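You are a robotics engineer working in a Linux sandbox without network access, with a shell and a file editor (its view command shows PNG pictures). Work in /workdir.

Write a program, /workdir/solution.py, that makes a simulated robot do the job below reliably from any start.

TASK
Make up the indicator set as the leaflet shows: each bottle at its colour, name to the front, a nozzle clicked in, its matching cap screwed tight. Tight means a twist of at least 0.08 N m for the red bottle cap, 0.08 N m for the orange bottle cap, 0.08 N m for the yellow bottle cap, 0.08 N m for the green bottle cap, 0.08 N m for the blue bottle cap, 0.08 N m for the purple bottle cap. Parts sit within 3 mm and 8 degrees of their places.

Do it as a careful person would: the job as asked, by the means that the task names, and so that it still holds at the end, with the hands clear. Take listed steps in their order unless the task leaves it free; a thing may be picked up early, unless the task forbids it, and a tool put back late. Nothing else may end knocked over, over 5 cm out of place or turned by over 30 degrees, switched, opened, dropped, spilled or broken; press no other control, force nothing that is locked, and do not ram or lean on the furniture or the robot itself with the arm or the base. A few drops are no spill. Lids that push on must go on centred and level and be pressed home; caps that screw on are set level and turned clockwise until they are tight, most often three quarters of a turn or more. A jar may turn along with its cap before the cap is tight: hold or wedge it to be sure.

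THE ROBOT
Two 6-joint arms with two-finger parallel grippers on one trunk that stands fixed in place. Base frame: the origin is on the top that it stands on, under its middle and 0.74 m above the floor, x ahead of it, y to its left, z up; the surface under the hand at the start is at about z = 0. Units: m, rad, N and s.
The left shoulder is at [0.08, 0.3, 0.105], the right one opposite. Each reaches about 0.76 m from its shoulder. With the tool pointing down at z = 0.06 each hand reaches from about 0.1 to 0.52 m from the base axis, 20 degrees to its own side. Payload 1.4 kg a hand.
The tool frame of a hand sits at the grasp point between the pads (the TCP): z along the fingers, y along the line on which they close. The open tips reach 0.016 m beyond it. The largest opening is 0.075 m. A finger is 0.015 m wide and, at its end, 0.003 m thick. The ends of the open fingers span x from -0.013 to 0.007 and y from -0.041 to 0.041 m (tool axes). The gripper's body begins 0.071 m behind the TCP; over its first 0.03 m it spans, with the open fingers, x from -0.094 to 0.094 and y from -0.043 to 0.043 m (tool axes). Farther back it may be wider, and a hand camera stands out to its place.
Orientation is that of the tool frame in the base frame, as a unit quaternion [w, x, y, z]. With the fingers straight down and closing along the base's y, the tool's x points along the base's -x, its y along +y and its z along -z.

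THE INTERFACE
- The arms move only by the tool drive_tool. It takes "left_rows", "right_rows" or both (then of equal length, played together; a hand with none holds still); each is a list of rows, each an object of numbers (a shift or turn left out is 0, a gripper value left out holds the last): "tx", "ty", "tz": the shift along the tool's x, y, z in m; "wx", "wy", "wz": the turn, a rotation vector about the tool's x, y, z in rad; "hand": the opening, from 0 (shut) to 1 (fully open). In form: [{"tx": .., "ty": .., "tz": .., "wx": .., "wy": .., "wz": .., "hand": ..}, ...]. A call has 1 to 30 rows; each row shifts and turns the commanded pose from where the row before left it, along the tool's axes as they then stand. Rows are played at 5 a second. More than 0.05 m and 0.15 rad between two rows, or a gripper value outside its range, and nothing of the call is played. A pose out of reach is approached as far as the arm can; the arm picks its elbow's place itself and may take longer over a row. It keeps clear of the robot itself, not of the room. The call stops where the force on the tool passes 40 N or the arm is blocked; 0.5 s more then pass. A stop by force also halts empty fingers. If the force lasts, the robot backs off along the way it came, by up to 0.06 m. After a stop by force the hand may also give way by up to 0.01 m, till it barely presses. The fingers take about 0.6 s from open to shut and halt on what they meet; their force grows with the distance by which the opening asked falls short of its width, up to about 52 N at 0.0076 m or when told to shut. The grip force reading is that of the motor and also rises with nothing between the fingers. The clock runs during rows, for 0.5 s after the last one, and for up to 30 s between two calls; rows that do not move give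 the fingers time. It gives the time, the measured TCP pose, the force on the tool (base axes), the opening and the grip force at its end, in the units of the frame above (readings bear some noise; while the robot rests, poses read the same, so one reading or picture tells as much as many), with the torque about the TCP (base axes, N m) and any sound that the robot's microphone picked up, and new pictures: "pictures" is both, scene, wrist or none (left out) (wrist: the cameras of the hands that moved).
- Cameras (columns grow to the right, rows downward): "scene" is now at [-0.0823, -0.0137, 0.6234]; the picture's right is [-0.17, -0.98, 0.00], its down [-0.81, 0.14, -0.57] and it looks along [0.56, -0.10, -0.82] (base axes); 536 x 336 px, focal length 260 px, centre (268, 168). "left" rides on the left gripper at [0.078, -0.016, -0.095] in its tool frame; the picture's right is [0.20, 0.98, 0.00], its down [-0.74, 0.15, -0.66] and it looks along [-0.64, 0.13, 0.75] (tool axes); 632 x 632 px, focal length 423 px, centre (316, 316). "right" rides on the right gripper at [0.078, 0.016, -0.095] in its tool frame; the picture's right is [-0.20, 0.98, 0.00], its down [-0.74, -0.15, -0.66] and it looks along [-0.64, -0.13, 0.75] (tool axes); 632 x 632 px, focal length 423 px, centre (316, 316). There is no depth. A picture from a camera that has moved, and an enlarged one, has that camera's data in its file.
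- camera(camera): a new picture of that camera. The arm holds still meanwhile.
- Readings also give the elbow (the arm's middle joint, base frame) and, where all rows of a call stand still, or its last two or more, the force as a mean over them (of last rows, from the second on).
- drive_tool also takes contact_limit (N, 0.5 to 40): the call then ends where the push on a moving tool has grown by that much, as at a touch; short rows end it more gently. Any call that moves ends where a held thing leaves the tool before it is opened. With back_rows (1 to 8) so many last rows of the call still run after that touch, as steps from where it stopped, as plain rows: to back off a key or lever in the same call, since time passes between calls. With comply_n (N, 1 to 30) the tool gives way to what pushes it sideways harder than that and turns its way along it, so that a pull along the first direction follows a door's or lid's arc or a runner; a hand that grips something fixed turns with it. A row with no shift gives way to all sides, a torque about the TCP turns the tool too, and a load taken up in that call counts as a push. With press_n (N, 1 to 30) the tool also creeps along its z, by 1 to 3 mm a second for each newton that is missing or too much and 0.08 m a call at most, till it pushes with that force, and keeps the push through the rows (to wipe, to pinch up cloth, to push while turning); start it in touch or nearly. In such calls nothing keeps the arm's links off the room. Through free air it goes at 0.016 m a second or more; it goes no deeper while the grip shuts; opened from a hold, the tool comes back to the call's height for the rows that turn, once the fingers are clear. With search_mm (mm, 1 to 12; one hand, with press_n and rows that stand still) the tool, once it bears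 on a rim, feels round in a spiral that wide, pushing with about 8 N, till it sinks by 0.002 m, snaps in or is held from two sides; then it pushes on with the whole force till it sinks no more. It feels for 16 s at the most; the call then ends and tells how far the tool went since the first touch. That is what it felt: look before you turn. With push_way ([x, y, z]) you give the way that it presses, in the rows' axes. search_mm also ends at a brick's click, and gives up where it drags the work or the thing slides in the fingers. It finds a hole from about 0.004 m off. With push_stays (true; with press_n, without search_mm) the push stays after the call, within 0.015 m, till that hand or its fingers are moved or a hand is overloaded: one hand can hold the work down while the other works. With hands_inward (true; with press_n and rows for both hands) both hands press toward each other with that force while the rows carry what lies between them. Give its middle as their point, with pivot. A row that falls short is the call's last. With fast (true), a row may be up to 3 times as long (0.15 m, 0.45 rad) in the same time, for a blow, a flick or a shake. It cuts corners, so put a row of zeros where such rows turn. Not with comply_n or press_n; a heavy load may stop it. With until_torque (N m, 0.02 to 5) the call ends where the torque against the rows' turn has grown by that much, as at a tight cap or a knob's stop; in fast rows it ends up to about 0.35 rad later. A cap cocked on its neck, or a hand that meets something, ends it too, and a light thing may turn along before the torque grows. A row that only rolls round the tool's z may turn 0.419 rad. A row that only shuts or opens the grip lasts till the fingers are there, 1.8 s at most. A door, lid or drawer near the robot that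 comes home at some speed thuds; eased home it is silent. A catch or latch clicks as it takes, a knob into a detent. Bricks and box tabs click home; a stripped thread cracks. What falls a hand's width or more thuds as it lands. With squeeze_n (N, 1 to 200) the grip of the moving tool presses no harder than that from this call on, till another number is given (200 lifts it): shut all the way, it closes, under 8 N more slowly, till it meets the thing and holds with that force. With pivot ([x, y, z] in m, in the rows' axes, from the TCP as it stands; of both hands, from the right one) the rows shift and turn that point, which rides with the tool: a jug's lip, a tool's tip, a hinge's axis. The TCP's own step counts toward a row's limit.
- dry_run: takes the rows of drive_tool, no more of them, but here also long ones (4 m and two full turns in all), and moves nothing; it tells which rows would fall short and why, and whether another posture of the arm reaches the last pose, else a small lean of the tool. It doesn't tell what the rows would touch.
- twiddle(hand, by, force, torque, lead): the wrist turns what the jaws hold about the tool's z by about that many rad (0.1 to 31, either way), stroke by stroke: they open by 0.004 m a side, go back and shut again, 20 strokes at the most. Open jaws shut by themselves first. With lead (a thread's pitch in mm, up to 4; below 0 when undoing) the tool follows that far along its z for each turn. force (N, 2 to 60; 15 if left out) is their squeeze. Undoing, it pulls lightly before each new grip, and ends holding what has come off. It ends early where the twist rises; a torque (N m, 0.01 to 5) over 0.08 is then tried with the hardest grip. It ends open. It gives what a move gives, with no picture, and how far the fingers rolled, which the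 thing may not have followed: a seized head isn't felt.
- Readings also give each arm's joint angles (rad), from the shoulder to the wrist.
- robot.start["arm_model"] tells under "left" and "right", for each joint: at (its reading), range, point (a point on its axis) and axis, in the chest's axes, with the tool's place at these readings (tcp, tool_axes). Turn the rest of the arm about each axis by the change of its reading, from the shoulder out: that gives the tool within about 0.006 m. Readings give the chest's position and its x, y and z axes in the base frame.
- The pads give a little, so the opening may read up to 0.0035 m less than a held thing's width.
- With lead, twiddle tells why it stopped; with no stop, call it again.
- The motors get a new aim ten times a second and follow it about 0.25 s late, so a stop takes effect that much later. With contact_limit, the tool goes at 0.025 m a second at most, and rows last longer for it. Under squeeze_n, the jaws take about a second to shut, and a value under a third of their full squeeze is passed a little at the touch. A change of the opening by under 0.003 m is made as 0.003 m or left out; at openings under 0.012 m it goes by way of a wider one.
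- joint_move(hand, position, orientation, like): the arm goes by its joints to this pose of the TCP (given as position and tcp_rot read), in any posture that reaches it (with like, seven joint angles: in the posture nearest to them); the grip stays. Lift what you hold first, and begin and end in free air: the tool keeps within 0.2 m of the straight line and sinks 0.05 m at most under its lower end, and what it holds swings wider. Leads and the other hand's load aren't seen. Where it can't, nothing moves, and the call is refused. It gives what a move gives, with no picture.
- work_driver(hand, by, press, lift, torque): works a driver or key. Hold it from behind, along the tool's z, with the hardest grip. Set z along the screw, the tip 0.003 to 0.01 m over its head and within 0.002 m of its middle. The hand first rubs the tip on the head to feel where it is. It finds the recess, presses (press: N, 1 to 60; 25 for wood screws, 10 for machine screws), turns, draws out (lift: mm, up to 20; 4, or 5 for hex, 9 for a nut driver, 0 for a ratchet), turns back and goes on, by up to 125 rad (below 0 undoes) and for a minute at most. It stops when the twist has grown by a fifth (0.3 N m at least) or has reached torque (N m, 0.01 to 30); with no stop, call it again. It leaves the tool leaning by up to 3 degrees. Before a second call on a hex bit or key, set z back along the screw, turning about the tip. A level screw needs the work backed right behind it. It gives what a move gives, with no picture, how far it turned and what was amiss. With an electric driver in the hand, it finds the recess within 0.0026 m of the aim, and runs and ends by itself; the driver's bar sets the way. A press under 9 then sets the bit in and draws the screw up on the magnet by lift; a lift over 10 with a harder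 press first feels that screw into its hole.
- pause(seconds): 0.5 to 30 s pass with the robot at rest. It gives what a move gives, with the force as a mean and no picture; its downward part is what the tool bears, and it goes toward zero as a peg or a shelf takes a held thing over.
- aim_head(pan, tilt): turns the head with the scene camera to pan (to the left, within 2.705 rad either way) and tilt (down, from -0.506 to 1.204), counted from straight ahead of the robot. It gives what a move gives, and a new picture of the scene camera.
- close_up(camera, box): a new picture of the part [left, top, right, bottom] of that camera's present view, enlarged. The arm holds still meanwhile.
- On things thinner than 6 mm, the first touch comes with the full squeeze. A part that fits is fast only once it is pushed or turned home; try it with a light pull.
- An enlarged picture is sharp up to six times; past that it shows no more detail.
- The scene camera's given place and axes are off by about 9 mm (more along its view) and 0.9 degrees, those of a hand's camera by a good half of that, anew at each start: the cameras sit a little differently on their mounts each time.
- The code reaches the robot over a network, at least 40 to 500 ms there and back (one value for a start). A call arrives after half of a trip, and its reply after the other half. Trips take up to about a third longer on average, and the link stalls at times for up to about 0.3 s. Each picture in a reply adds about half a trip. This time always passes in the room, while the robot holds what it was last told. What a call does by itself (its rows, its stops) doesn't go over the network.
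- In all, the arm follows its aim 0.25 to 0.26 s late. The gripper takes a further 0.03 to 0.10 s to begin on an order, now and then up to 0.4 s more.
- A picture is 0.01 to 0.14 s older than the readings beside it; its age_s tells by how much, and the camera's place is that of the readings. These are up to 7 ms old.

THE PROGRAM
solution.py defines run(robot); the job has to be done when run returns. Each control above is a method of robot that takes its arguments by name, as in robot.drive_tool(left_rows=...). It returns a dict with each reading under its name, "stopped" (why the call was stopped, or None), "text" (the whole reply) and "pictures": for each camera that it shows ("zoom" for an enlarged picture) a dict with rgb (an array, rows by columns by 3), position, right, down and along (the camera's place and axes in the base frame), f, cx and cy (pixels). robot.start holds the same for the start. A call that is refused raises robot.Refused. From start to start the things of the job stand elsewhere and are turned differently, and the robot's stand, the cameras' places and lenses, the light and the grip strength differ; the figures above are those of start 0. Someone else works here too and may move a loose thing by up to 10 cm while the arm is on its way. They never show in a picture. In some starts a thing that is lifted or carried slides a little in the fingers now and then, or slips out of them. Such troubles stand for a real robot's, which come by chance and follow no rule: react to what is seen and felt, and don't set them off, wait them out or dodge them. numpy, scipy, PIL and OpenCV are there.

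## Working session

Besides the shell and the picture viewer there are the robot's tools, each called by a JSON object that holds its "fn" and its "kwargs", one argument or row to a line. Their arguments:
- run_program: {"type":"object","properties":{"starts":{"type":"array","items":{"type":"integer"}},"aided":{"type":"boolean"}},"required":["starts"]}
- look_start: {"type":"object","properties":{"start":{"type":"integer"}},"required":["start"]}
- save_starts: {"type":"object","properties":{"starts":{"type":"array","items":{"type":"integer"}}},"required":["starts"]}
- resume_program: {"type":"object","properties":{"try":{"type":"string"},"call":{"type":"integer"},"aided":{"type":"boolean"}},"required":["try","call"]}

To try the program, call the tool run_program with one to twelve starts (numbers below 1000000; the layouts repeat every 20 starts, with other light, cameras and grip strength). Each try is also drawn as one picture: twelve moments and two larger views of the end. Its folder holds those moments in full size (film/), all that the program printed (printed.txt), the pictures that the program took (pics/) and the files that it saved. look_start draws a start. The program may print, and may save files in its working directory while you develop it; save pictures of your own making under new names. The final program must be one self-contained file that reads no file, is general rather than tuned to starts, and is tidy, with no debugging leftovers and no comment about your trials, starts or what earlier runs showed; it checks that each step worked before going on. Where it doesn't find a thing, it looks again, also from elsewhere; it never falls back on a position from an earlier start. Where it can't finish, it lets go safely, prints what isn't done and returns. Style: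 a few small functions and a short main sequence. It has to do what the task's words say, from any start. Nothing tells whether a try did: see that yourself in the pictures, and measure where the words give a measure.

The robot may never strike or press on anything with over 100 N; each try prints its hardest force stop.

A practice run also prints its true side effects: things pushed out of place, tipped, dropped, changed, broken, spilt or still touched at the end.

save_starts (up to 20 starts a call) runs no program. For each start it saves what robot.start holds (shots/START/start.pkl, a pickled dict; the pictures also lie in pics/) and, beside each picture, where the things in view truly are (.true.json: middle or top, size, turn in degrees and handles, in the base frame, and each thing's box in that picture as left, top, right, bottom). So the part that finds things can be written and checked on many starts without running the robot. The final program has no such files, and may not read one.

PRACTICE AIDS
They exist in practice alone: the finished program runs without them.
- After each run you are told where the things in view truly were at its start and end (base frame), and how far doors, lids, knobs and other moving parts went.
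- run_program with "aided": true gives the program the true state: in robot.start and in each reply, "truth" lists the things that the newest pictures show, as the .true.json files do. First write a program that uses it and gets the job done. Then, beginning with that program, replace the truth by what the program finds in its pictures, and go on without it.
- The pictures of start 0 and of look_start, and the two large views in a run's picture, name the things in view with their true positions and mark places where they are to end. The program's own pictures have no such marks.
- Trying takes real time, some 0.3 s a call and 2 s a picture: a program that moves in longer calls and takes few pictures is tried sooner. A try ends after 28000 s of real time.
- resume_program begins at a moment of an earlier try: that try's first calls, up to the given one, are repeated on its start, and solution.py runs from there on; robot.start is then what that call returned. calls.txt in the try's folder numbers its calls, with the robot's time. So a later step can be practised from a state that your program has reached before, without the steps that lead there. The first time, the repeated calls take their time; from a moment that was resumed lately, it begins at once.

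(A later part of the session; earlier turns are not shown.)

View /tmp/a.png

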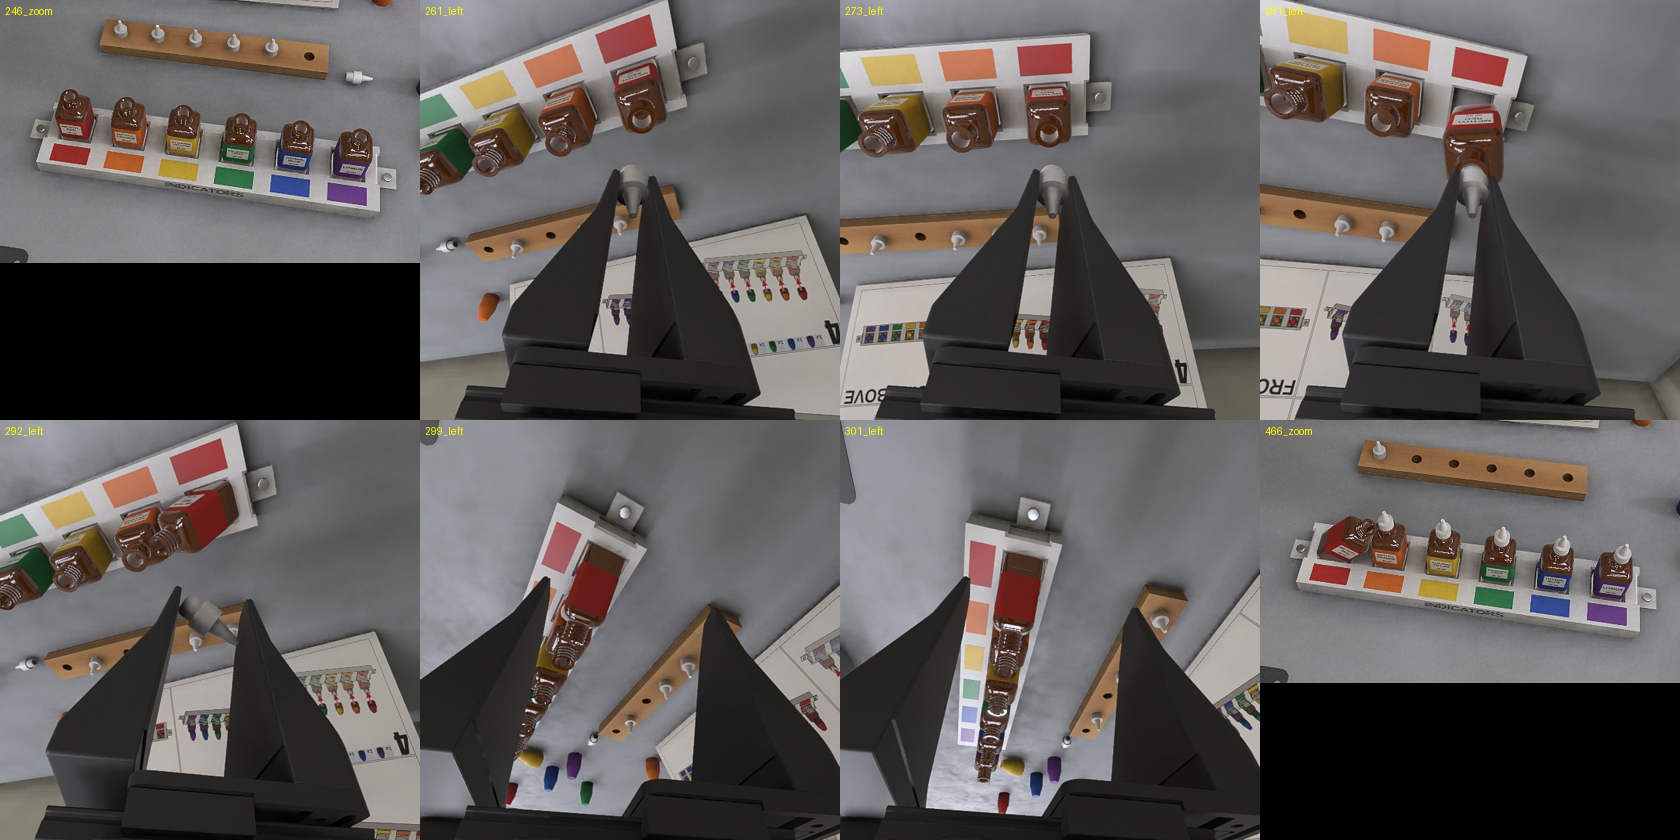

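```bash
cd /workdir && cat src/i_steps.py
```

```text
# ---------------------------------------------------------------- the leaflet's steps

# How far above its final place a part meets the rim that it has to enter, and below what height it is surely in.
ENTRY = {"bottle": RACK_TOP - SOCKET_FLOOR, "nozzle": STEM, "cap": 0.012}
INSIDE = {"bottle": 0.005, "nozzle": -STEM, "cap": 0.0095}
ROUND_NOZZLE = 0.016  # a cap this low may be on its thread already, and would take the bottle along if it were lifted
SEATING_FORCE = {"bottle": 8, "nozzle": 25, "cap": 5}
TWIST, TURN_STEP = 0.2, 7.5 * DEG  # N m on a cap, well over what makes it tight; its turn from row to row


def rise_of(bench, part, view):
    """How far above its place the view shows a part: infinite if it is askew or not there, None if hidden."""
    view, pieces = bench.view_of(part, part.pose, view), part.pieces(True)
    T, _ = search(pieces, shift(z=np.arange(0, 11, 2) * MM) @ part.pose, view, 0, 2 * MM)
    found = fit(pieces, T, [view], spread([0.8, 0.8, 3], [3, 3, 3]), 3 * MM)
    if found.shown > 0.4:
        return (at(found.pose) - at(part.pose))[2] if found.score > 0.45 and lean(found.pose) < 8 * DEG else np.inf


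def feel_in(bench, arm, goal, reach):
    """Lower the held part to its place, feeling this far (mm) round for the way in. Whether it has gone in."""
    def is_home():
        return part.kind == "nozzle" and bench.has_clicked(goal)

    part = arm.load
    short = 0.6 * MM * (part.kind == "nozzle")  # as it is pushed, it moves a little along the tool's x
    lower(arm, shift(*-short * arm.tool[:3, 0]) @ goal, ENTRY[part.kind] + 0.005, 0.0009)
    touched = part.pose[2, 3] - goal[2, 3]
    if not is_home() and touched > INSIDE[part.kind]:
        arm.rest(2, search_mm=reach, **arm.pressing(SEATING_FORCE[part.kind]))
    highest = max(ROUND_NOZZLE if part.kind == "cap" else INSIDE[part.kind], touched - 0.003)
    return is_home() or -0.008 < part.pose[2, 3] - goal[2, 3] < highest


def set_in(bench, part, goal):
    """Fetch a part and set it into or onto its place. Gives the arm that has done it."""
    arm = fetch(bench, part, goal)
    for reach in (4, 7, 7):
        _, goal = bring(arm, goal)
        if not holds(arm, part.kind):
            raise Failure(f"the {part} has slid in the fingers")
        if feel_in(bench, arm, goal, reach):
            release(arm)
            part.pose, part.placed = goal, True
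            return arm
        arm.slide(UP @ goal @ inv(arm.hold), 0.04)
    raise Failure(f"the {part} does not go into its place")


def take_hold(arm, part, tool, least):
    """Grip a part at its place in the set, where it is at least this wide."""
    arm.travel(arm.joints_for(UP @ tool), WIDTH[part.kind] + SPARE)
    arm.look()
    close_in(arm, part, tool)
    if not least < arm.opening < WIDTH[part.kind] + 0.003:
        part.lose()
        raise Failure(f"the {part} is not in its place")


def rack_bottle(bench, i):
    bottle = bench.bottles[i]
    arm = set_in(bench, bottle, bench.place("bottle", i))
    bottle.done = (rise_of(bench, bottle, arm.look()) or 0) < 0.006
    if not bottle.done:
        bottle.lose()
        raise Failure(f"the {bottle} does not stand in its socket")


def share_out_nozzles(bench):
    """Give each open bottle a nozzle, so that as many as can be go straight from their places."""
    def cost(nozzle, goal):
        if nozzle.pose is None:
            return 20
        return min(plan_carry(bench, nozzle, goal, False).cost, 6) - 9 * (apart(nozzle.pose, goal) < 0.015)

    wanted = [i for i, nozzle in enumerate(bench.nozzles) if not nozzle.placed]
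    loose = [bench.nozzles[i] for i in wanted]
    costs = [[cost(nozzle, bench.place("nozzle", i)) - 0.1 * i * nozzle.tries for nozzle in loose] for i in wanted]
    for i, k in zip(wanted, linear_sum_assignment(costs)[1]):
        bench.nozzles[i] = loose[k]


def press_home(bench, nozzle):
    """Push on a nozzle that is in its neck but has not clicked. Fingers round its spout keep clear of the rim."""
    offers = [(arm, *best_tools(arm, nozzle, nozzle.pose[None], grips("nozzle", 20))) for arm in bench.arms]
    arm, costs, tools = min(offers, key=lambda offer: offer[1].min())
    if np.isinf(costs.min()):
        raise NoWay("there is no room to push the nozzle home")
    take_hold(arm, nozzle, shift(z=0.015) @ tools[0, costs.argmin()], 0.002)
    for force in (20, 25, 30):
        if not bench.has_clicked(nozzle.pose):
            arm.rest(8, squeeze_n=10, **arm.pressing(force))
    release(arm)


def fit_nozzle(bench, i):
    goal = bench.place("nozzle", i)
    if not bench.nozzles[i].placed:
        survey(bench)
        share_out_nozzles(bench)
    nozzle = bench.nozzles[i]
    if not bench.has_clicked(goal) and (nozzle.pose is None or apart(nozzle.pose, goal) > 0.015):
        set_in(bench, nozzle, goal)
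    nozzle.pose, nozzle.placed = goal, True
    if not bench.has_clicked(goal):
        press_home(bench, nozzle)
    nozzle.done = bench.has_clicked(goal)
    if not nozzle.done:
        nozzle.lose()
        raise Failure("the nozzle has not clicked in")


def longest_stroke(bench, cap, way):
    """The arm that can turn a cap the farthest in one grip (way 1 is clockwise), and that stroke's tool poses."""
    offers, opening = [], WIDTH["cap"] + SPARE
    for arm, grip in itertools.product(bench.arms, grips("cap", 20)):
        obstacles = bench.obstacles(arm, cap)
        tools = shift(z=2 * MM) @ cap.pose @ turn(2, -way * np.arange(96) * TURN_STEP) @ grip
        costs = arm.effort(tools, opening, obstacles, 0.003)
        costs[joint_room(arm.joints_for(tools)) < 0.1] = np.inf
        for start in np.flatnonzero(np.isfinite(arm.effort(UP @ tools[:48], opening, obstacles, 0.008))):
            run = list(itertools.takewhile(np.isfinite, costs[start:start + 31]))
            if len(run) > 5:
                gain = len(run) - 6 * np.mean(run) - 3 * apart(arm.tool, cap.pose)
                offers.append((gain, arm, tools[start:start + len(run)]))
    if not offers:
        raise NoWay(f"there is no room to turn the {cap}")
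    return max(offers, key=lambda offer: offer[0])[1:]


def stroke(arm, tools):
    """Turn the gripped cap along the tool poses until it resists. Gives the pose reached, and whether it resists."""
    level = shift(z=arm.tool[2, 3] - tools[0, 2, 3])
    reply = arm.drive([arm.reading_for(level @ T) for T in tools[1:]], until_torque=TWIST, **arm.pressing(3))
    reached = np.linalg.norm(tools[:, :3, :3] - arm.tool[:3, :3], axis=(1, 2)).argmin()
    return reached, "torque" in (reply["stopped"] or "")


def turn_cap(bench, cap, angle):
    """Turn a cap clockwise, stroke by stroke, by the angle or until it also resists a fresh grip.
    Gives whether it has resisted, and the view of it afterwards."""
    arm, tools = longest_stroke(bench, cap, np.sign(angle))
    take_hold(arm, cap, tools[0], WIDTH["cap"] - 0.004)
    left, resisted = abs(angle), False
    while True:
        reached, resists = stroke(arm, tools)
        left -= max(reached, 4) * TURN_STEP
        cap.turned += np.sign(angle) * reached * TURN_STEP
        arm.rest(opening=WIDTH["cap"] + SPARE)
        arm.drive([arm.reading_for(T) for T in shift(z=0.006) @ tools[reached::-1][:30]])  # clear of the next caps
        tight = resisted and resists and reached <= 3
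        if tight or left < 0:
            arm.slide(UP @ tools[0], 0.08)
            return tight, arm.look()
        resisted = resists
        arm.settle(tools[0], 0.001)
        arm.rest(opening=0, squeeze_n=SQUEEZE["cap"])


def screw_cap(bench, i):
    cap = bench.caps[i]
    if not cap.placed:
        set_in(bench, cap, bench.place("cap", i))
        cap.turned = 0
    tight, view = turn_cap(bench, cap, 8 * np.pi)
    cap.done = tight and (cap.turned > 3 * np.pi or (rise_of(bench, cap, view) or np.inf) < 0.002)
    if not cap.done and cap.tries % 2:  # it is cocked: undo it, to set it on afresh
        turn_cap(bench, cap, -min(cap.turned, 4 * np.pi) - np.pi / 2)
        cap.lose()
    if not cap.done:
        raise Failure(f"the {cap} has not screwed down")


def view_of_rack(bench):
    """An enlarged view from the head, lined up on the rack."""
    view = zoom_on(bench, apply(bench.rack.pose, box([-50, 30], [-190, 190], [0, 120])))
    rack, T = bench.rack, bench.rack.pose
    found = fit(rack.pieces(), T, [bench.view_of(rack, T, view)], spread_in(view.pose, T, *HEAD_ERROR), 6 * MM)
    view.pose = T @ inv(found.pose) @ view.pose
    return view


def check_bottles(bench):
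    """Look the open bottles over. One that is missing, or faces the wrong way, is to be done again."""
    view = view_of_rack(bench)
    for bottle, nozzle in zip(bench.bottles, bench.nozzles):
        if not bottle.done or nozzle.placed:
            continue
        if rise_of(bench, bottle, view) == np.inf and not wears(view, bottle.pose, bottle.colour):
            bottle.lose()
        elif read_faces(bench.view_of(bottle, bottle.pose, view), bottle.pose)[0] < -0.5:
            bottle.placed = bottle.done = False
            bottle.weigh_faces([-3, 0, 0, 0])


def leaning_caps(bench):
    """The caps that are tight but not right over their sockets, each with its shift from there."""
    view, shifts = view_of_rack(bench), {}
    for cap in filter(lambda cap: cap.done, bench.caps):
        clear, pieces = bench.view_of(cap, cap.pose, view), cap.pieces()
        T, _ = search(pieces, [cap.pose], clear, 0.012, 2 * MM)
        shifts[cap] = at(fit(pieces, T, [clear], spread([3, 3, 0], [0, 0, 0]), 3 * MM).pose) - at(cap.pose)
    # A lean also lifts a cap, which from the head looks like more of a shift.
    return {cap: shift(*0.7 * way) for cap, way in shifts.items() if np.linalg.norm(way) > 0.003}


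def straighten(bench, cap, off):
    """Bring a bottle that has jammed aslant upright: centre its cap from two sides, and press it down."""
    arm, tools = longest_stroke(bench, cap, 1)
    for tool, aside in ((tools[0], off), (tools[:13][-1], np.eye(4))):
        take_hold(arm, cap, aside @ tool, WIDTH["cap"] - 0.004)
        arm.settle(tool, 0.001)
        arm.rest(3, **arm.pressing(5))
        release(arm)


def check_set(bench):
    """See that every capped bottle still stands upright, and straighten any that does not."""
    for _ in range(3):
        leaning = leaning_caps(bench)
        if not leaning:
            return
        for cap, off in leaning.items():
            print(f"The {cap.colour} bottle leans.")
            try:
                straighten(bench, cap, off)
            except Failure:
                recover(bench)
    for cap in leaning_caps(bench):
        bench.bottles[COLOURS.index(cap.colour)].done = False


def work_through(bench, step, parts, bases):
    """Do a step at each colour whose base is ready, trying again where it fails."""
    for _ in range(5):
        wanted = [i for i in range(6) if bases[i].done and not parts[i].done]
        for i in wanted:
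            try:
                step(bench, i)
            except Failure as failure:
                print(f"Trouble at {COLOURS[i]}: {failure}.")
                parts[i].tries += 1
                for arm in bench.arms:
                    arm.shunned += [arm.q] * bool(arm.tool[2, 3] < 0.17)
                recover(bench)
        if wanted and not all(nozzle.placed for nozzle in bench.nozzles):
            with suppress(Failure):
                check_bottles(bench)


def finish(bench):
    """Get the hands empty and clear, and tell what is not done."""
    for arm in bench.arms:
        with suppress(Failure):
            if arm.load:
                let_go(arm)
            arm.park()
    undone = [f"{colour} {part.kind}" for parts in (bench.bottles, bench.nozzles, bench.caps)
              for colour, part in zip(COLOURS, parts) if not part.done]
    print("Not done: " + ", ".join(undone) + "." if undone else "The indicator set is made up.")
```

```bash
cd /workdir && cat src/e_arm.py
```

```text
# ---------------------------------------------------------------- the arms

class Failure(Exception):
    """A step has not worked out."""


class NoWay(Failure):
    """A move is not possible; nothing has moved."""


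RANDOM = np.random.default_rng(0)
OPEN = 0.075
PARKED = np.array([0, -0.1, 1.6, 1.45, 0, 0])
CRUISE = BOTTLE_TOP + 0.012
YAW_PLAY = 0.14 * DEG
# What the readings miss: each joint's zero, the foot's pose, the joints' give per m of lever, the wrist's play.
USUAL_ERRORS = np.r_[np.zeros(10), -0.5 * DEG, 0, [0.028] * 4, [0.15 * DEG] * 2]
ERROR_SPREAD = np.r_[[2.5 * DEG] * 6, 0.015, 0.015, 0.006, [0.4 * DEG] * 3, [0.005] * 4, [0.1 * DEG] * 2]


def sag(side, q, errors):
    """How far the arm's weight turns each joint beyond its reading."""
    *links, hand, _ = arm_frames(side, q)
    middle = at(hand @ shift(0.001, 0, 0.06))
    axes = [F[..., :3, 1] for F in links] + [(hand @ turn(2, -q[..., 5]))[..., :3, 0]]
    levers = np.stack([(np.cross(Z, middle - at(F)) * a).sum(-1) for F, a in zip(links + [hand], axes)], -1)
    angles = np.zeros(q.shape)
    angles[..., 1:5] = errors[12:16] * levers
    angles[..., 3:5] += errors[16:] * np.tanh(levers[..., 2:] / 0.003)
    return angles


def true_frames(side, q, errors):
    q = q + errors[:6]
    return [twist(errors[6:12]) @ F for F in arm_frames(side, q + sag(side, q, errors))]


def grown(balls):
    """The corners of cubes round the balls (n, 4)."""
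    return balls[:, None, :3] + balls[:, None, 3:] * box([-1, 1], [-1, 1], [-1, 1]) / MM


class Arm:
    """One arm: where its tool truly is, what it holds, and its moves."""

    def __init__(self, bench, side):
        self.bench, self.side = bench, side
        self.errors, self.sightings, self.correction = USUAL_ERRORS, [], np.eye(4)
        self.mount = nominal_mount(side)
        self.q, self.play = np.zeros(6), 0.0
        self.load, self.hold = None, None  # the part in the fingers, and its pose in the tool frame
        self.shut = False
        self.shunned = []  # postures in which a step has failed

    def take_readings(self, reply):
        self.reading = shift(*reply[self.side + "_position"])
        self.reading[:3, :3] = Rotation.from_quat(np.roll(reply[self.side + "_tcp_rot"], -1)).as_matrix()
        before, self.q = self.q, inverse(self.side, self.reading)
        self.play = np.clip(self.play + self.q[0] - before[0], -YAW_PLAY, YAW_PLAY)
        self.opening = reply[self.side + "_gripper_width"]
        if self.load:
            self.load.pose = self.tool @ self.hold

    @property
    def joints(self):
        return self.q - self.play * np.eye(6)[0]

    @property
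    def tool(self):
        return self.correction @ true_frames(self.side, self.joints, self.errors)[-1]

    @property
    def doubt(self):
        """How far the tool may be from where it is taken to be."""
        return max(0.045 * 0.6 ** len(self.sightings), 0.003)

    def joints_for(self, T):
        q = inverse(self.side, inv(twist(self.errors[6:12])) @ T)
        return q - self.errors[:6] - sag(self.side, q, self.errors)

    def calibrate(self, tool, covariance):
        """Refit the arm's errors, now that the tool is seen to be at this pose."""
        noise = covariance + spread(0.4, 0.2) ** 2
        self.sightings.append((self.joints, tool, np.linalg.cholesky(inv(noise)).T))
        qs, tools, weights = map(np.array, zip(*self.sightings))

        def misses(x):
            model = true_frames(self.side, qs, USUAL_ERRORS + ERROR_SPREAD * x)[-1]
            return np.r_[(weights @ untwist(inv(tools) @ model)[..., None]).ravel(), x]

        x = least_squares(misses, (self.errors - USUAL_ERRORS) / ERROR_SPREAD, loss="soft_l1", f_scale=2).x
        self.errors, self.correction = USUAL_ERRORS + ERROR_SPREAD * x, np.eye(4)
        self.correction = tool @ inv(self.tool)
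        if self.load:
            self.load.pose = tool @ self.hold

    def balls(self, q, opening, laden=False):
        *links, _, tool = true_frames(self.side, q, self.errors)
        balls = [balls_at(tool, hand_balls(self.side, opening)), link_balls(*links)]
        if laden and self.load:
            balls.append(balls_at(tool @ self.hold, np.array(PART_BALLS[self.load.kind]) * MM))
        return np.concatenate(balls, -2)

    def bodies(self):
        """What this arm hides from the other cameras."""
        hand = box([-98, 105], [-55, 55], [-150, -60]), box([-60, 12], [-55, 55], [-60, 18])
        links = grown(link_balls(*true_frames(self.side, self.q, self.errors)[:3]))
        foot = apply(arm_base(self.side), box([-50, 50], [-50, 50], [0, 140]))
        return [apply(self.tool, part) for part in hand] + [np.vstack([foot, links[0]]), *links]

    def drive(self, poses, opening=None, **options):
        """Play the rows that take the tool, as it is read, through the poses."""
        poses = np.concatenate([[self.reading], poses])
        steps = untwist(inv(poses[:-1]) @ poses[1:]).round(6).tolist()
        rows = [dict(zip(("tx", "ty", "tz", "wx", "wy", "wz"), step)) for step in steps]
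        if opening is not None and not self.load:
            rows[0]["hand"], self.shut = min(opening / OPEN, 1), opening == 0
        reply = self.bench.call("drive_tool", **{self.side + "_rows": rows}, **options)
        if self.load and "left the tool" in str(reply["stopped"]):
            self.bench.call("pause", seconds=0.6)  # time for empty fingers to close
        if self.load and self.opening < 2 * MM:
            part, self.load = self.load, None
            part.lose()
            raise Failure(f"the {part} has slipped out of the fingers")
        return reply

    def rest(self, rows=1, **options):
        return self.drive([self.reading] * rows, **options)

    def swing(self, goal, opening=None):
        """Move the joints evenly to the goal."""
        rows = np.inf
        while rows > 30:
            path = forward(self.side, np.linspace(self.q, goal, 21))
            steps = np.linalg.norm(untwist(inv(path[:-1]) @ path[1:]).reshape(-1, 2, 3), axis=2)
            rows = int(20 * (steps / [0.04, 0.14]).max()) + 1
            reply = self.drive(forward(self.side, np.linspace(self.q, goal, rows + 1)[1:31]), opening)
            if reply["stopped"] or "robot's body" in reply["text"]:
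                raise Failure(f"the {self.side} arm was stopped on its way")

    def reading_for(self, T):
        """What is read with the tool at the true pose T."""
        q = self.q + self.joints_for(T) - self.joints_for(self.tool)
        return forward(self.side, q) if np.isfinite(q).all() else self.reading @ inv(self.tool) @ T

    def slide(self, T, speed=0.1, **options):
        """Move the tool straight to the true pose T."""
        d = untwist(inv(self.reading) @ self.reading_for(T))
        rows = min(int(max(np.linalg.norm(d[:3]) / (0.2 * speed), np.linalg.norm(d[3:]) / 0.1)) + 1, 30)
        return self.drive([self.reading @ twist(d * (k + 1) / rows) for k in range(rows)], **options)

    def settle(self, T, tolerance):
        """Bring the tool to T against the joints' friction, but not against what may be in the way."""
        told = at(self.tool)
        for _ in range(6):
            miss, off = untwist(inv(self.tool) @ T), at(T) - at(self.tool)
            there = np.linalg.norm(off * [1, 1, 0.6]) < tolerance and np.linalg.norm(miss[3:]) < 1.2 * DEG
            if there or np.linalg.norm(told - at(self.tool)) > 0.009:
                return
            told = told + 0.85 * off
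            self.slide(self.tool @ twist(0.85 * miss))

    def pressing(self, force):
        """The options of a call that pushes straight down with this force."""
        way = unit(at(inv(self.reading) @ self.reading_for(shift(z=-0.005) @ self.tool)))
        return dict(press_n=force, push_way=way.round(4).tolist())

    def own_gaps(self, q, opening):
        """For each posture, the gap between the hand and its own upper arm."""
        shoulder, *_, tool = arm_frames(self.side, q)
        hand = balls_at(inv(shoulder) @ tool, hand_balls(self.side, opening + 0.024))
        return (np.minimum(np.linalg.norm(np.minimum(hand[..., :3], [1, 1, 0]), axis=-1) - 0.02,
                           np.linalg.norm(hand[..., :3], axis=-1) - 0.034) - hand[..., 3]).min(-1)

    def gaps(self, q, opening, obstacles, enough=0.05, laden=False):
        return np.minimum(clearance(self.balls(q, opening, laden), obstacles, enough), self.own_gaps(q, opening))

    def is_clear(self, route, opening, obstacles, margin, height):
        """Whether a route of postures keeps its distance, and stays above the height away from its ends."""
        path = np.vstack([np.linspace(a, b, int(abs(b - a).max() / 0.04) + 2) for a, b in zip(route, route[1:])])
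        reach = np.linalg.norm(at(inv(arm_base(self.side)) @ arm_frames(self.side, path)[3])[:, :2], axis=1)
        if reach.min() < min(0.1, reach[0], reach[-1]) - 0.01:  # over the arm's foot, the tool's pose fixes no yaw
            return False
        balls = self.balls(path, opening, laden=True)
        lowest, place = (balls[..., 2] - balls[..., 3]).min(1), balls[:, 0, :2]
        floor = np.min([lowest[i] - 0.008 + 0.7 * np.linalg.norm(place - place[i], axis=1) for i in (0, -1)], 0)
        if (lowest < np.minimum(floor, height)).any():
            return False
        gaps = self.gaps(path, opening, obstacles, laden=True)
        return gaps.min() > min(margin, gaps[0] - MM, gaps[-1] - MM)

    def routes(self, goal, count=700):
        """Routes to the goal by way of higher postures, the shortest first."""
        ends = np.array([self.q, goal])
        high = np.where([1, 0, 0, 0, 0, 1], ends, PARKED + [0, 0, -0.25, 0, 0, 0])
        high = high + (high[::-1] - high) * RANDOM.uniform(0, 1, (count, 2, 6)) ** 3
        vias = ends + (high - ends) * RANDOM.uniform(0, 1, (count, 2, 1)) ** 1.5
        scatter = RANDOM.normal(0, 0.05, vias.shape) * RANDOM.choice([1, 1, 5], (count, 1, 1))
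        vias = np.clip(vias + scatter, JOINT_LOW + 0.05, JOINT_HIGH - 0.05)
        routes = [ends] + [np.insert(ends, 1, via if k % 3 == 2 else via[k % 3], 0) for k, via in enumerate(vias)]
        return sorted(routes, key=lambda r: np.linalg.norm(np.diff(r, axis=0), axis=1).sum() + 0.3 * len(r))

    def travel(self, goal, opening=None):
        """Go to the posture goal through free air, once the other arm is parked."""
        for other in self.bench.arms:
            if other is not self and goal is not PARKED:
                other.park()
        obstacles, width = self.bench.obstacles(self), max(self.opening, opening or 0)
        standards = [(0.01, CRUISE), (0.005, 0.03)][:2 if self.load else 1]
        route = next((route for margin, height in standards for route in self.routes(goal)
                      if self.is_clear(route, width, obstacles, margin + self.doubt, height)), None)
        if route is None:
            raise NoWay(f"there is no clear way for the {self.side} arm")
        self.correction = np.eye(4)
        for posture in route[1:]:
            self.swing(posture, opening)

    def park(self):
        if abs(self.q - PARKED).max() > 0.1:
            self.travel(PARKED)

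    def effort(self, tools, opening, obstacles, margin):
        """How awkward each of the tool poses is; infinite out of reach or within the margin of anything."""
        cost = np.full(tools.shape[:-2], np.inf)
        slant = np.pi - lean(tools)
        possible = (slant < 63 * DEG) & (abs(tools[..., 2, 1]) < 0.12)
        q = self.joints_for(tools[possible])
        room, gaps, crowding = joint_room(q), np.zeros(len(q)), np.zeros(len(q))
        reserve = min(margin, 0.008)
        reached = (room > 0.02 + 6 * reserve) & (q[:, 2] > JOINT_LOW[2] + 35 * reserve)
        gaps[reached] = self.gaps(q[reached], opening, obstacles, margin + 0.012)
        folded = (gaps > margin) & (q[:, 2] > 2)
        crowding[folded] = np.maximum(0.024 - self.own_gaps(q[folded], opening), 0)
        terms = slant[possible] * (0.7 + slant[possible]) + 3 * np.maximum(0.2 - room, 0) + 0.1 * abs(q[:, 5]) \
            + 0.4 * q[:, 1] + 3 * np.maximum(0.9 - q[:, 2], 0) + 60 * (margin + 0.012 - gaps) + 100 * crowding \
            + sum(ramp(-np.linalg.norm(q - posture, axis=1), -0.6, -0.3) for posture in self.shunned)
        cost[possible] = np.where(gaps > margin, terms, np.inf)
        return cost

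    def look(self):
        """A view from this hand's camera; where it shows the rack, the arm is calibrated on it."""
        picture = self.rest(pictures="wrist")["pictures"][self.side]
        hidden = [apply(self.tool, piece.corners) for piece in finger_pieces(self.opening)]
        hidden.append(apply(self.tool, box([-100, 16], [-55, 55], [-100, -63])))
        hidden += [body for arm in self.bench.arms if arm is not self for body in arm.bodies()]
        view = View(picture, self.tool @ self.mount).without(hidden, 4)
        self.bench.sight_rack(self, view)
        view.pose = self.tool @ self.mount
        return view

    def viewpoints(self, point, distances=(0.22, 0.26, 0.3)):
        """Tool poses from which the camera sees the point past the fingers, with their costs."""
        bearing, slant, distance = np.reshape(np.meshgrid(np.arange(24) * 15 * DEG, np.arange(-1, 4) * 10 * DEG,
                                                          distances), (3, -1))
        aimed = at(self.mount) + distance[:, None] * [-np.sin(28 * DEG), 0, np.cos(28 * DEG)]
        tools = shift(*point) @ turn(2, bearing) @ turn(1, -slant) @ DOWN @ shift(*-aimed.T)
        cost = self.effort(tools, OPEN, self.bench.obstacles(self), 0.012 + self.doubt)
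        return tools, np.where(at(tools)[:, 2] > CRUISE + 0.025 + self.doubt, cost, np.inf)
```

```bash
cd /workdir && cat src/h_carry.py src/z_main.py; cat runs/057_start178/printed.txt; cat runs/057_start180/printed.txt
```

```text
# ---------------------------------------------------------------- picking and carrying

# The point of the pads (tool frame) that meets a part, and the part's height there.
PAD = {"bottle": (-0.004, 0, 0.006), "nozzle": (0, 0, 0.013), "cap": (0, 0, 0.009)}
GRIP_HEIGHT = {"bottle": 0.043, "nozzle": 0.0128, "cap": 0.013}
SQUEEZE = {"bottle": 25, "nozzle": 35, "cap": 30, "block": 15}
SLIDE = {"bottle": 30, "nozzle": 12, "cap": 12}  # how far (mm) a part can slide down and still be held
SPARE = 0.016  # how much wider than a part the fingers open
UP = shift(z=0.06)
SLANTS = np.unique(np.outer([-1, 1], [0, 10, 20, 30, 40, 50, 55, 60, 75, 90, 110, 135]))


def pinches(kind, most):
    """Tool poses with the pads at the origin, slanted by up to so many degrees about the line on which they close."""
    return turn(1, SLANTS[abs(SLANTS) <= most] * DEG) @ DOWN @ shift(*-np.array(PAD[kind]))


def grips(kind, most=135):
    """Tool poses in a part's frame."""
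    sides = shift(z=GRIP_HEIGHT[kind]) @ turn(2, np.arange(4 if kind == "bottle" else 1) * np.pi / 2)
    return (sides[:, None] @ pinches(kind, most if kind == "cap" else min(most, 110))).reshape(-1, 4, 4)


def best_tools(arm, part, poses, choices, margin=0.0025):
    """For each pose of a part and each grip, the least effort and its tool pose; round parts may be spun."""
    spins = turn(2, np.arange(1 if part.kind == "bottle" else 24) * 15 * DEG)
    tools = poses[:, None, None] @ (spins @ choices[:, None])
    opening, obstacles = WIDTH[part.kind] + SPARE, arm.bench.obstacles(arm, part)
    costs = arm.effort(tools, opening, obstacles, margin)
    fine = np.isfinite(costs)
    costs[fine] += 0.5 * arm.effort(UP @ tools[fine], opening, obstacles, 3 * margin)
    if is_sunk(poses[0]):  # a slanted wrist gives way under a push; a camera on the rack's near side sees the most
        slant = np.pi - lean(tools)
        costs += np.where(slant < 33 * DEG, 2 * slant ** 2, np.inf)
        costs += 0.2 * tools[..., :3, 0] @ arm.bench.rack.pose[:3, 0]
    best = costs.argmin(-1)[..., None]
    return np.take_along_axis(costs, best, -1)[..., 0], np.take_along_axis(tools, best[..., None, None], 2)[:, :, 0]


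def free_spots(bench, part, goal, laid, count=16):
    """Poses on clear stretches of the table, on a part's way to its goal, in which it can be stood or laid."""
    points = np.array([(x, y, 0.01, MM) for x in np.arange(0.1, 0.47, 0.03) for y in np.arange(-0.45, 0.46, 0.03)])
    gaps = clearance(points[:, None], bench.obstacles(None, part), 0.09, table=False)
    detour = sum(np.linalg.norm(points[:, :2] - at(T)[:2], axis=1) for T in (part.pose, goal))
    cost, poses = np.where(gaps > 0.045, detour - 3 * gaps, np.inf), []
    turns = turn(2, np.arange(0, 360, 30) * DEG)
    attitudes = list(turns if part.kind == "bottle" else turns[:1])
    if laid:  # with the same face up
        roll = np.round(heading(part.pose[2] * [-1, 1, 0, 0]) / (np.pi / 2)) * np.pi / 2
        attitudes += list(turns @ lying(part.kind, 0, 0, 0) @ turn(2, roll))
    if laid and part.kind != "bottle":
        attitudes += list(shift(z=0.002) @ turns @ turn(1, 15 * DEG))
    for _ in range(count):
        if np.isfinite(cost.min()):
            x, y = points[cost.argmin(), :2]
            cost[np.linalg.norm(points[:, :2] - [x, y], axis=1) < 0.055] = np.inf
            poses += list(shift(x, y) @ attitudes)
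    return np.array(poses)


def at_rest(T):
    """How parts that are let go at T come to rest: one with a lean rocks back onto its foot."""
    return np.where(standing(T)[..., None, None], shift(T[..., 0, 3], T[..., 1, 3]) @ turn(2, heading(T[..., 0])), T)


@dataclass
class Plan:
    cost: float
    arm: Arm
    tool: np.ndarray  # where to grip
    spot: np.ndarray = None  # where to put the part down for another grip, if it cannot go straight to its goal


def plan_carry(bench, part, goal, detours=True):
    """The first leg of the easiest way to get a part to its goal."""
    def offers(poses):
        """Costs and tool poses, by arm, pose and grip."""
        return map(np.array, zip(*(best_tools(arm, part, poses, grips(part.kind)) for arm in bench.arms)))

    (start, tools), (end, _) = offers(part.pose[None]), offers(goal[None])
    onward, spots = end, []
    if detours and (start + end).min() > 3:
        spots = free_spots(bench, part, goal, not standing(part.pose))
        (stops, _), index = offers(spots), np.arange(len(spots))
        restarts = stops[:, np.where(standing(spots), np.maximum.accumulate(index * (lean(spots) < DEG)), index)]
        for _ in range(3):
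            remaining = (restarts + onward.min(1, keepdims=True)).min((0, 2))
            onward = np.concatenate([end, stops + 1 + remaining[:, None]], 1)
    total = start + onward
    side, spot, grip = np.unravel_index(total.argmin(), total.shape)
    return Plan(total.min(), bench.arms[side], tools[side, 0, grip], spots[spot - 1] if spot else None)


def holds(arm, kind):
    return -0.004 < arm.opening - WIDTH[kind] < 0.003


def aim(bench, arm, part, tool, opening):
    """Go above a loose part and look at it afresh. Gives the tool pose that grips it as it now lies."""
    grip = inv(part.pose) @ tool
    arm.travel(arm.joints_for(UP @ tool), opening)
    if part not in bench.observe(arm.look()):
        part.lose()
        raise Failure(f"the {part} is not where it was")
    change, tool = untwist(inv(tool) @ part.pose @ grip), part.pose @ grip
    if np.linalg.norm(change[:3]) > 0.015 or np.linalg.norm(change[3:]) > 20 * DEG \
            or np.isinf(arm.effort(tool[None], opening, bench.obstacles(arm, part), 0)[0]):
        raise Failure(f"the {part} lies otherwise than it seemed")
    return tool


def fingertips(arm, tool):
    """The height of the fingers' lowest corner, with the tool at this pose."""
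    return apply(tool, np.vstack([piece.corners for piece in finger_pieces(arm.opening)]))[:, 2].min()


def feel_table(arm, part, tool):
    """Touch the table with the fingers open round a part. That tells the hand's true height, and so how far off the
    part was when the camera saw it from above. Gives the tool pose that grips it."""
    sight = part.middle() - at(arm.tool @ arm.mount)
    if not arm.slide(shift(z=-0.035) @ tool, 0.025, contact_limit=4)["stopped"]:
        return tool
    error = fingertips(arm, arm.tool)
    if abs(error) > 0.012:
        raise Failure(f"the fingers have met something on their way to the {part}")
    arm.correction = shift(z=-error) @ arm.correction
    change = shift(*(sight[:2] * error / sight[2]))
    part.pose = change @ part.pose
    return change @ tool


def close_in(arm, part, tool):
    """Go down from above until the open fingers are round a part, and shut them. Gives the tool pose aimed at."""
    arm.settle(UP @ tool, 0.003)
    if part.kind == "nozzle" and not standing(part.pose):  # the fingertips have to get well under its middle
        tool = shift(z=min(part.middle()[2] - 0.0065 - fingertips(arm, tool), 0)) @ tool
    height, obstacles = fingertips(arm, tool), arm.bench.obstacles(arm, part)
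    if height < 0.012 and arm.gaps(arm.joints_for(shift(z=-height) @ tool)[None], arm.opening, obstacles)[0] > 0:
        tool = feel_table(arm, part, tool)
    elif arm.slide(tool, 0.025, contact_limit=8)["stopped"] and arm.tool[2, 3] > tool[2, 3] + 0.005:
        raise Failure(f"the fingers have met something on their way to the {part}")
    arm.settle(tool, 0.001)
    if apart(arm.tool, tool) > (0.004 if part.kind == "nozzle" else 0.008):
        raise Failure(f"the fingers cannot get to the {part}")
    arm.rest(opening=0, squeeze_n=SQUEEZE[part.kind])
    return tool


def release(arm):
    """Open the fingers and draw them straight up."""
    arm.load = None
    arm.rest(opening=arm.opening + SPARE)
    arm.slide(UP @ arm.tool, 0.08)


def pick(bench, arm, part, tool):
    """Grip a loose part and lift it."""
    tool = close_in(arm, part, aim(bench, arm, part, tool, WIDTH[part.kind] + SPARE))
    if not holds(arm, part.kind):
        part.lose()
        raise Failure(f"the grip on the {part} has missed")
    arm.load, arm.hold = part, shift(*at(inv(tool) @ arm.tool) * -np.array([1, 0, 1])) @ inv(tool) @ part.pose
    arm.slide(UP @ tool, 0.06)


def ways_out(bench, part, count=8):
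    """Shifts over the table after which a part is easier to grip, each with its half way, and their costs."""
    bearing, length = np.reshape(np.meshgrid(np.arange(0, 360, 15) * DEG, [0.03, 0.06, 0.09]), (2, -1))
    ways = np.array([shift(k * length * np.cos(bearing), k * length * np.sin(bearing), MM) for k in (0.2, 0.6, 1)])
    balls = balls_at(np.concatenate([np.eye(4)[None], *ways]) @ part.pose, np.array(PART_BALLS[part.kind]) * MM)
    gaps = clearance(balls, bench.obstacles(None, part), 0.06, table=False)
    now, gaps = gaps[0], gaps[1:].reshape(3, -1)
    efforts = [best_tools(arm, part, ways[-1] @ part.pose, grips(part.kind))[0].min(1) for arm in bench.arms]
    costs = np.minimum(np.min(efforts, 0), 5) - 30 * gaps[-1] + 5 * length + 300 * np.maximum(now - gaps, 0).max(0)
    best = np.argsort(costs)[:count]
    return ways[1:, best], costs[best]


def draw_clear(bench, part):
    """Pinch a part that lies too near to something else, any way round, and draw it into the open."""
    corners, bearings, offers = np.vstack(part.bodies()), np.arange(0, 360, 15) * DEG, []
    ways, worth = ways_out(bench, part)
    heights = np.array([0, max(corners[:, 2].max() - 0.007 - part.middle()[2], 0)])
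    for arm, frame in itertools.product(bench.arms, shift(*part.middle()) @ turn(2, bearings)):
        across = apply(inv(frame), corners)[:, 1]
        opening, obstacles = np.ptp(across) + SPARE / 2, bench.obstacles(arm, part)
        pads = frame @ shift(0, across.min() + np.ptp(across) / 2, heights)
        tools = (pads[:, None] @ pinches(part.kind, 50)).reshape(-1, 4, 4)
        costs = arm.effort(np.array([tools, UP @ tools]), opening, obstacles, MM).sum(0) + 2 * worth[:, None]
        if np.isfinite(costs.min()):
            costs += arm.effort(ways[:, :, None] @ tools, opening, obstacles, MM).mean(0)
        way, tool = np.unravel_index(costs.argmin(), costs.shape)
        offers.append((costs.min() if opening < OPEN else np.inf, arm, tools[tool], opening, ways[-1, way]))
    cost, arm, tool, opening, way = min(offers, key=lambda offer: offer[0])
    if np.isinf(cost):
        raise NoWay(f"the {part} cannot be gripped where it is")
    close_in(arm, part, aim(bench, arm, part, tool, opening))
    if part.kind == "bottle" and abs(part.pose[2, :2]).min() > 0.5:  # on an edge; let go askew, it tips onto a face
        way = way @ part.pose @ turn(2, 18 * DEG) @ inv(part.pose)
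    arm.slide(way @ arm.tool, 0.025, contact_limit=8)
    release(arm)
    part.pose = way @ part.pose
    part.lose()


def way_for_block(bench, part, riders):
    """The shift of the block that gives most room to a part right beside it; None if there is no call for one."""
    block, points = bench.block, box(np.linspace(-20, 20, 5), np.linspace(-135, 135, 28), [8])
    bearing, length = np.reshape(np.meshgrid(np.arange(0, 360, 15) * DEG, [0.02, 0.037]), (2, -1))
    ways = np.c_[length * np.cos(bearing), length * np.sin(bearing), 0 * length] - bench.block_shift
    balls = balls_at(shift(*np.multiply.outer(ways, np.linspace(0, 1, 4)).swapaxes(0, 1)) @ block.pose,
                     np.insert(points, 3, 0, axis=1))
    others = [(kind, pose) for kind, pose in bench.obstacles(None, part) if all(pose is not t.pose for t in riders)]
    room = clearance(balls, [(part.kind, part.pose)], 0.05, table=False)
    rest = clearance(balls, others, 0.02, table=False)
    gain = room[:, -1] - room[:, 0] - 0.6 * sum(gaps[:, 0] ** 0.5 - gaps.min(1) ** 0.5 for gaps in (room, rest))
    if room[0, 0] < 0.015 and gain.max() > 0.008:
        return shift(*ways[gain.argmax()])


def slide_block(bench, part):
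    """Slide the block a little along the table if it is in the way of a part. Whether it has been tried."""
    block = bench.block
    riders = [thing for thing in bench.loose() if thing.pose is not None and BLOCK_TOP in bench.tops(thing.middle())]
    if block.pose is None or part in riders or np.vstack(part.bodies())[:, 2].min() > 0.004:
        return False
    way = way_for_block(bench, part, riders)
    if way is None:
        return False
    tools = (block.pose @ shift(0, np.arange(-2, 3) * HOLE_PITCH, 0.02))[:, None] @ turn(2, np.array([-90, 90]) * DEG)
    tools = (tools.reshape(-1, 1, 4, 4) @ turn(1, np.array([-20, 0, 20]) * DEG) @ DOWN).reshape(-1, 4, 4)
    costs = np.array([arm.effort(np.array([UP @ tools, tools, way @ tools]), 0.06, bench.obstacles(arm, block), MM)
                      for arm in bench.arms]).sum(1) + 3 * apart(tools, block.pose)
    side, best = np.unravel_index(costs.argmin(), costs.shape)
    if np.isinf(costs.min()):
        return False
    arm = bench.arms[side]
    arm.travel(arm.joints_for(UP @ tools[best]), 0.06)
    arm.look()
    close_in(arm, block, tools[best])
    before = arm.tool
    if abs(arm.opening - 0.039) < 0.004:
        arm.slide(way @ before, 0.025, contact_limit=10)
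    moved = (at(arm.tool) - at(before)) * [1, 1, 0]
    release(arm)
    bench.block_shift += moved
    for thing in riders:
        thing.pose, thing.sharpness = shift(*moved) @ thing.pose, 0
    bench.observe(arm.look())
    return True


def measure_hold(arm, view):
    """Find how the part sits in the fingers; it may have slid or swung."""
    part, tool = arm.load, arm.tool
    pieces = shape("nozzle", "shaded") if part.kind == "nozzle" else part.pieces()
    pads = tool @ shift(*PAD[part.kind])
    best = Fit(None, -1, 0)
    for slides, swings in [([0], [0]), (np.arange(-9, SLIDE[part.kind] + 1, 3), np.arange(-24, 25, 6))]:
        poses = [shift(z=-slide * MM) @ pads @ turn(1, swing * DEG) @ inv(pads) @ part.pose
                 for slide in slides for swing in swings]
        T, _ = search(pieces, poses, view, 0, 0.002)
        found = fit(pieces, T, [view], spread_in(pads, T, [1.5, 0.5, 2.5], [1, 4, 1]), 3 * MM)
        if found.score > best.score + 0.15:
            best = found
        if best.score > 0.75:
            break
    if best.score > 0.6:
        part.pose, arm.hold = best.pose, inv(tool) @ best.pose


def bring(arm, goal):
    """Carry the part to above its goal. Gives the view from there, and the goal, spun to suit the arm."""
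    part = arm.load
    for _ in range(3):
        hold = arm.hold
        costs, tools = best_tools(arm, part, goal[None], inv(hold)[None], MM)
        if np.isinf(costs[0, 0]):
            raise NoWay(f"the {part} cannot be taken to its place as it is held")
        arm.travel(arm.joints_for(UP @ tools[0, 0]))
        view = arm.look()
        if part.kind != "nozzle" or lean(hold) > 145 * DEG:  # held askew, its outline tells too little
            measure_hold(arm, view)
        if lean(inv(hold) @ arm.hold) < 6 * DEG:
            break
    return view, tools[0, 0] @ hold


def lower(arm, goal, height, tolerance):
    """Line the held part up this high over its goal, and lower it until it touches."""
    T = goal @ inv(arm.hold)
    arm.settle(shift(z=arm.tool[2, 3] - T[2, 3]) @ T, 0.003)
    if not arm.slide(shift(z=height + MM) @ T, 0.025, contact_limit=5)["stopped"]:
        arm.settle(shift(z=height) @ T, tolerance)
        arm.slide(shift(z=-0.006) @ T, 0.015, contact_limit=5)


def put_down(bench, arm, spot, slack=0.008):
    part = arm.load
    view, spot = bring(arm, spot)
    bench.observe(view)
    lower(arm, spot, 0.008, 0.003)
    if part.pose[2, 3] > spot[2, 3] + slack:
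        raise Failure(f"the {part} cannot be got down to the table")
    release(arm)
    part.pose, part.sharpness = at_rest(shift(*(at(part.pose) - at(spot)) * [1, 1, 0]) @ spot), 0


def back_off(arm, outward):
    """Raise a hand over the bottles, and move it this far away from its own shoulder."""
    if arm.shut and not arm.load:
        arm.rest(opening=arm.opening + SPARE)
    if arm.tool[2, 3] < CRUISE + 0.04 or outward:
        away = outward * unit((at(arm.tool) - at(arm_base(arm.side)))[:2])
        arm.slide(shift(*away, max(CRUISE + 0.05 - arm.tool[2, 3], 0)) @ arm.tool, 0.06)


def set_aside(bench, arm, tilt):
    """Put the held part down on the nearest clear spot, tilted by this much more if it must be."""
    part = arm.load
    spots = shift(z=abs(tilt) * 0.02) @ free_spots(bench, part, part.pose, True, 30) @ turn(1, tilt)
    costs, _ = best_tools(arm, part, spots, inv(arm.hold)[None])
    best = (costs[:, 0] + 4 * apart(spots, arm.tool) + 2 * lean(spots)).argmin()
    put_down(bench, arm, spots[best], SLIDE[part.kind] * MM + 0.008)


def let_go(arm):
    """Lower the held part until it touches, and leave it there."""
    part = arm.load
    arm.slide(shift(z=-part.pose[2, 3]) @ arm.tool, 0.025, contact_limit=4)
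    release(arm)
    part.lose()


def recover(bench):
    """After a step that has failed: get the hands clear, and put down what they hold."""
    for arm in bench.arms:
        for outward, tilt in ((0, 0), (0.02, 0), (0.02, 0.3), (0.04, -0.3), (0.02, 0.6), (0.02, -0.6)):
            with suppress(Failure):
                back_off(arm, outward)
                if arm.load:
                    set_aside(bench, arm, tilt)
                break
        with suppress(Failure):
            if arm.load:
                let_go(arm)


def read_name(bench, bottle):
    """Look round a bottle until it is known which face bears its name."""
    for _ in range(5):
        if bottle.pose is None or bottle.faces[0] > 0.3 or (bottle.faces[1:] < -0.3).all():
            return
        normals = -(bottle.pose @ turn(2, np.flatnonzero(bottle.faces > -0.3) * np.pi / 2))[:, :3, 0]
        bench.observe(look_at(bench, bottle.middle(), lambda eyes: 3 * ramp(eyes @ normals.T, 0.2, 0.45).sum(1)))


def fetch(bench, part, goal):
    """Get a part into a hand that can take it to its goal, by way of the table if need be. Gives that arm."""
    for _ in range(7):
        survey(bench)
        if part.kind == "bottle":
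            read_name(bench, part)
        if part.pose is None:
            raise Failure(f"the {part} is not to be found")
        if slide_block(bench, part):
            continue
        plan = plan_carry(bench, part, goal)
        if np.isinf(plan.cost):
            draw_clear(bench, part)
            continue
        pick(bench, plan.arm, part, plan.tool)
        if plan.spot is None:
            return plan.arm
        put_down(bench, plan.arm, plan.spot)
    raise Failure(f"the {part} cannot be got to its place")


def run(robot):
    bench = Bench(robot)
    try:
        get_ready(bench)
        for _ in range(2):
            work_through(bench, rack_bottle, bench.bottles, [bench.rack] * 6)
            work_through(bench, fit_nozzle, bench.nozzles, bench.bottles)
            work_through(bench, screw_cap, bench.caps, bench.nozzles)
        check_set(bench)
    except Failure as failure:
        print(f"Cannot go on: {failure}.")
    finish(bench)
Trouble at red: the nozzle is not in its place.
Trouble at red: the nozzle does not go into its place.
Trouble at red: the nozzle does not go into its place.
Trouble at red: the nozzle does not go into its place.
Trouble at red: the nozzle does not go into its place.
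Trouble at red: the nozzle does not go into its place.
Trouble at red: the nozzle does not go into its place.
Trouble at red: the nozzle does not go into its place.
Trouble at red: the nozzle does not go into its place.
Trouble at red: the nozzle does not go into its place.
Not done: red nozzle, red cap.
Trouble at orange: the nozzle does not go into its place.
Trouble at yellow: the right arm was stopped on its way.
Trouble at yellow: the right arm was stopped on its way.
Trouble at yellow: the right arm was stopped on its way.
Trouble at yellow: the right arm was stopped on its way.
Trouble at yellow: the right arm was stopped on its way.
Trouble at yellow: the right arm was stopped on its way.
Trouble at yellow: the right arm was stopped on its way.
Trouble at yellow: the right arm was stopped on its way.
Trouble at yellow: the right arm was stopped on its way.
Trouble at yellow: the right arm was stopped on its way.
Not done: yellow cap.
```

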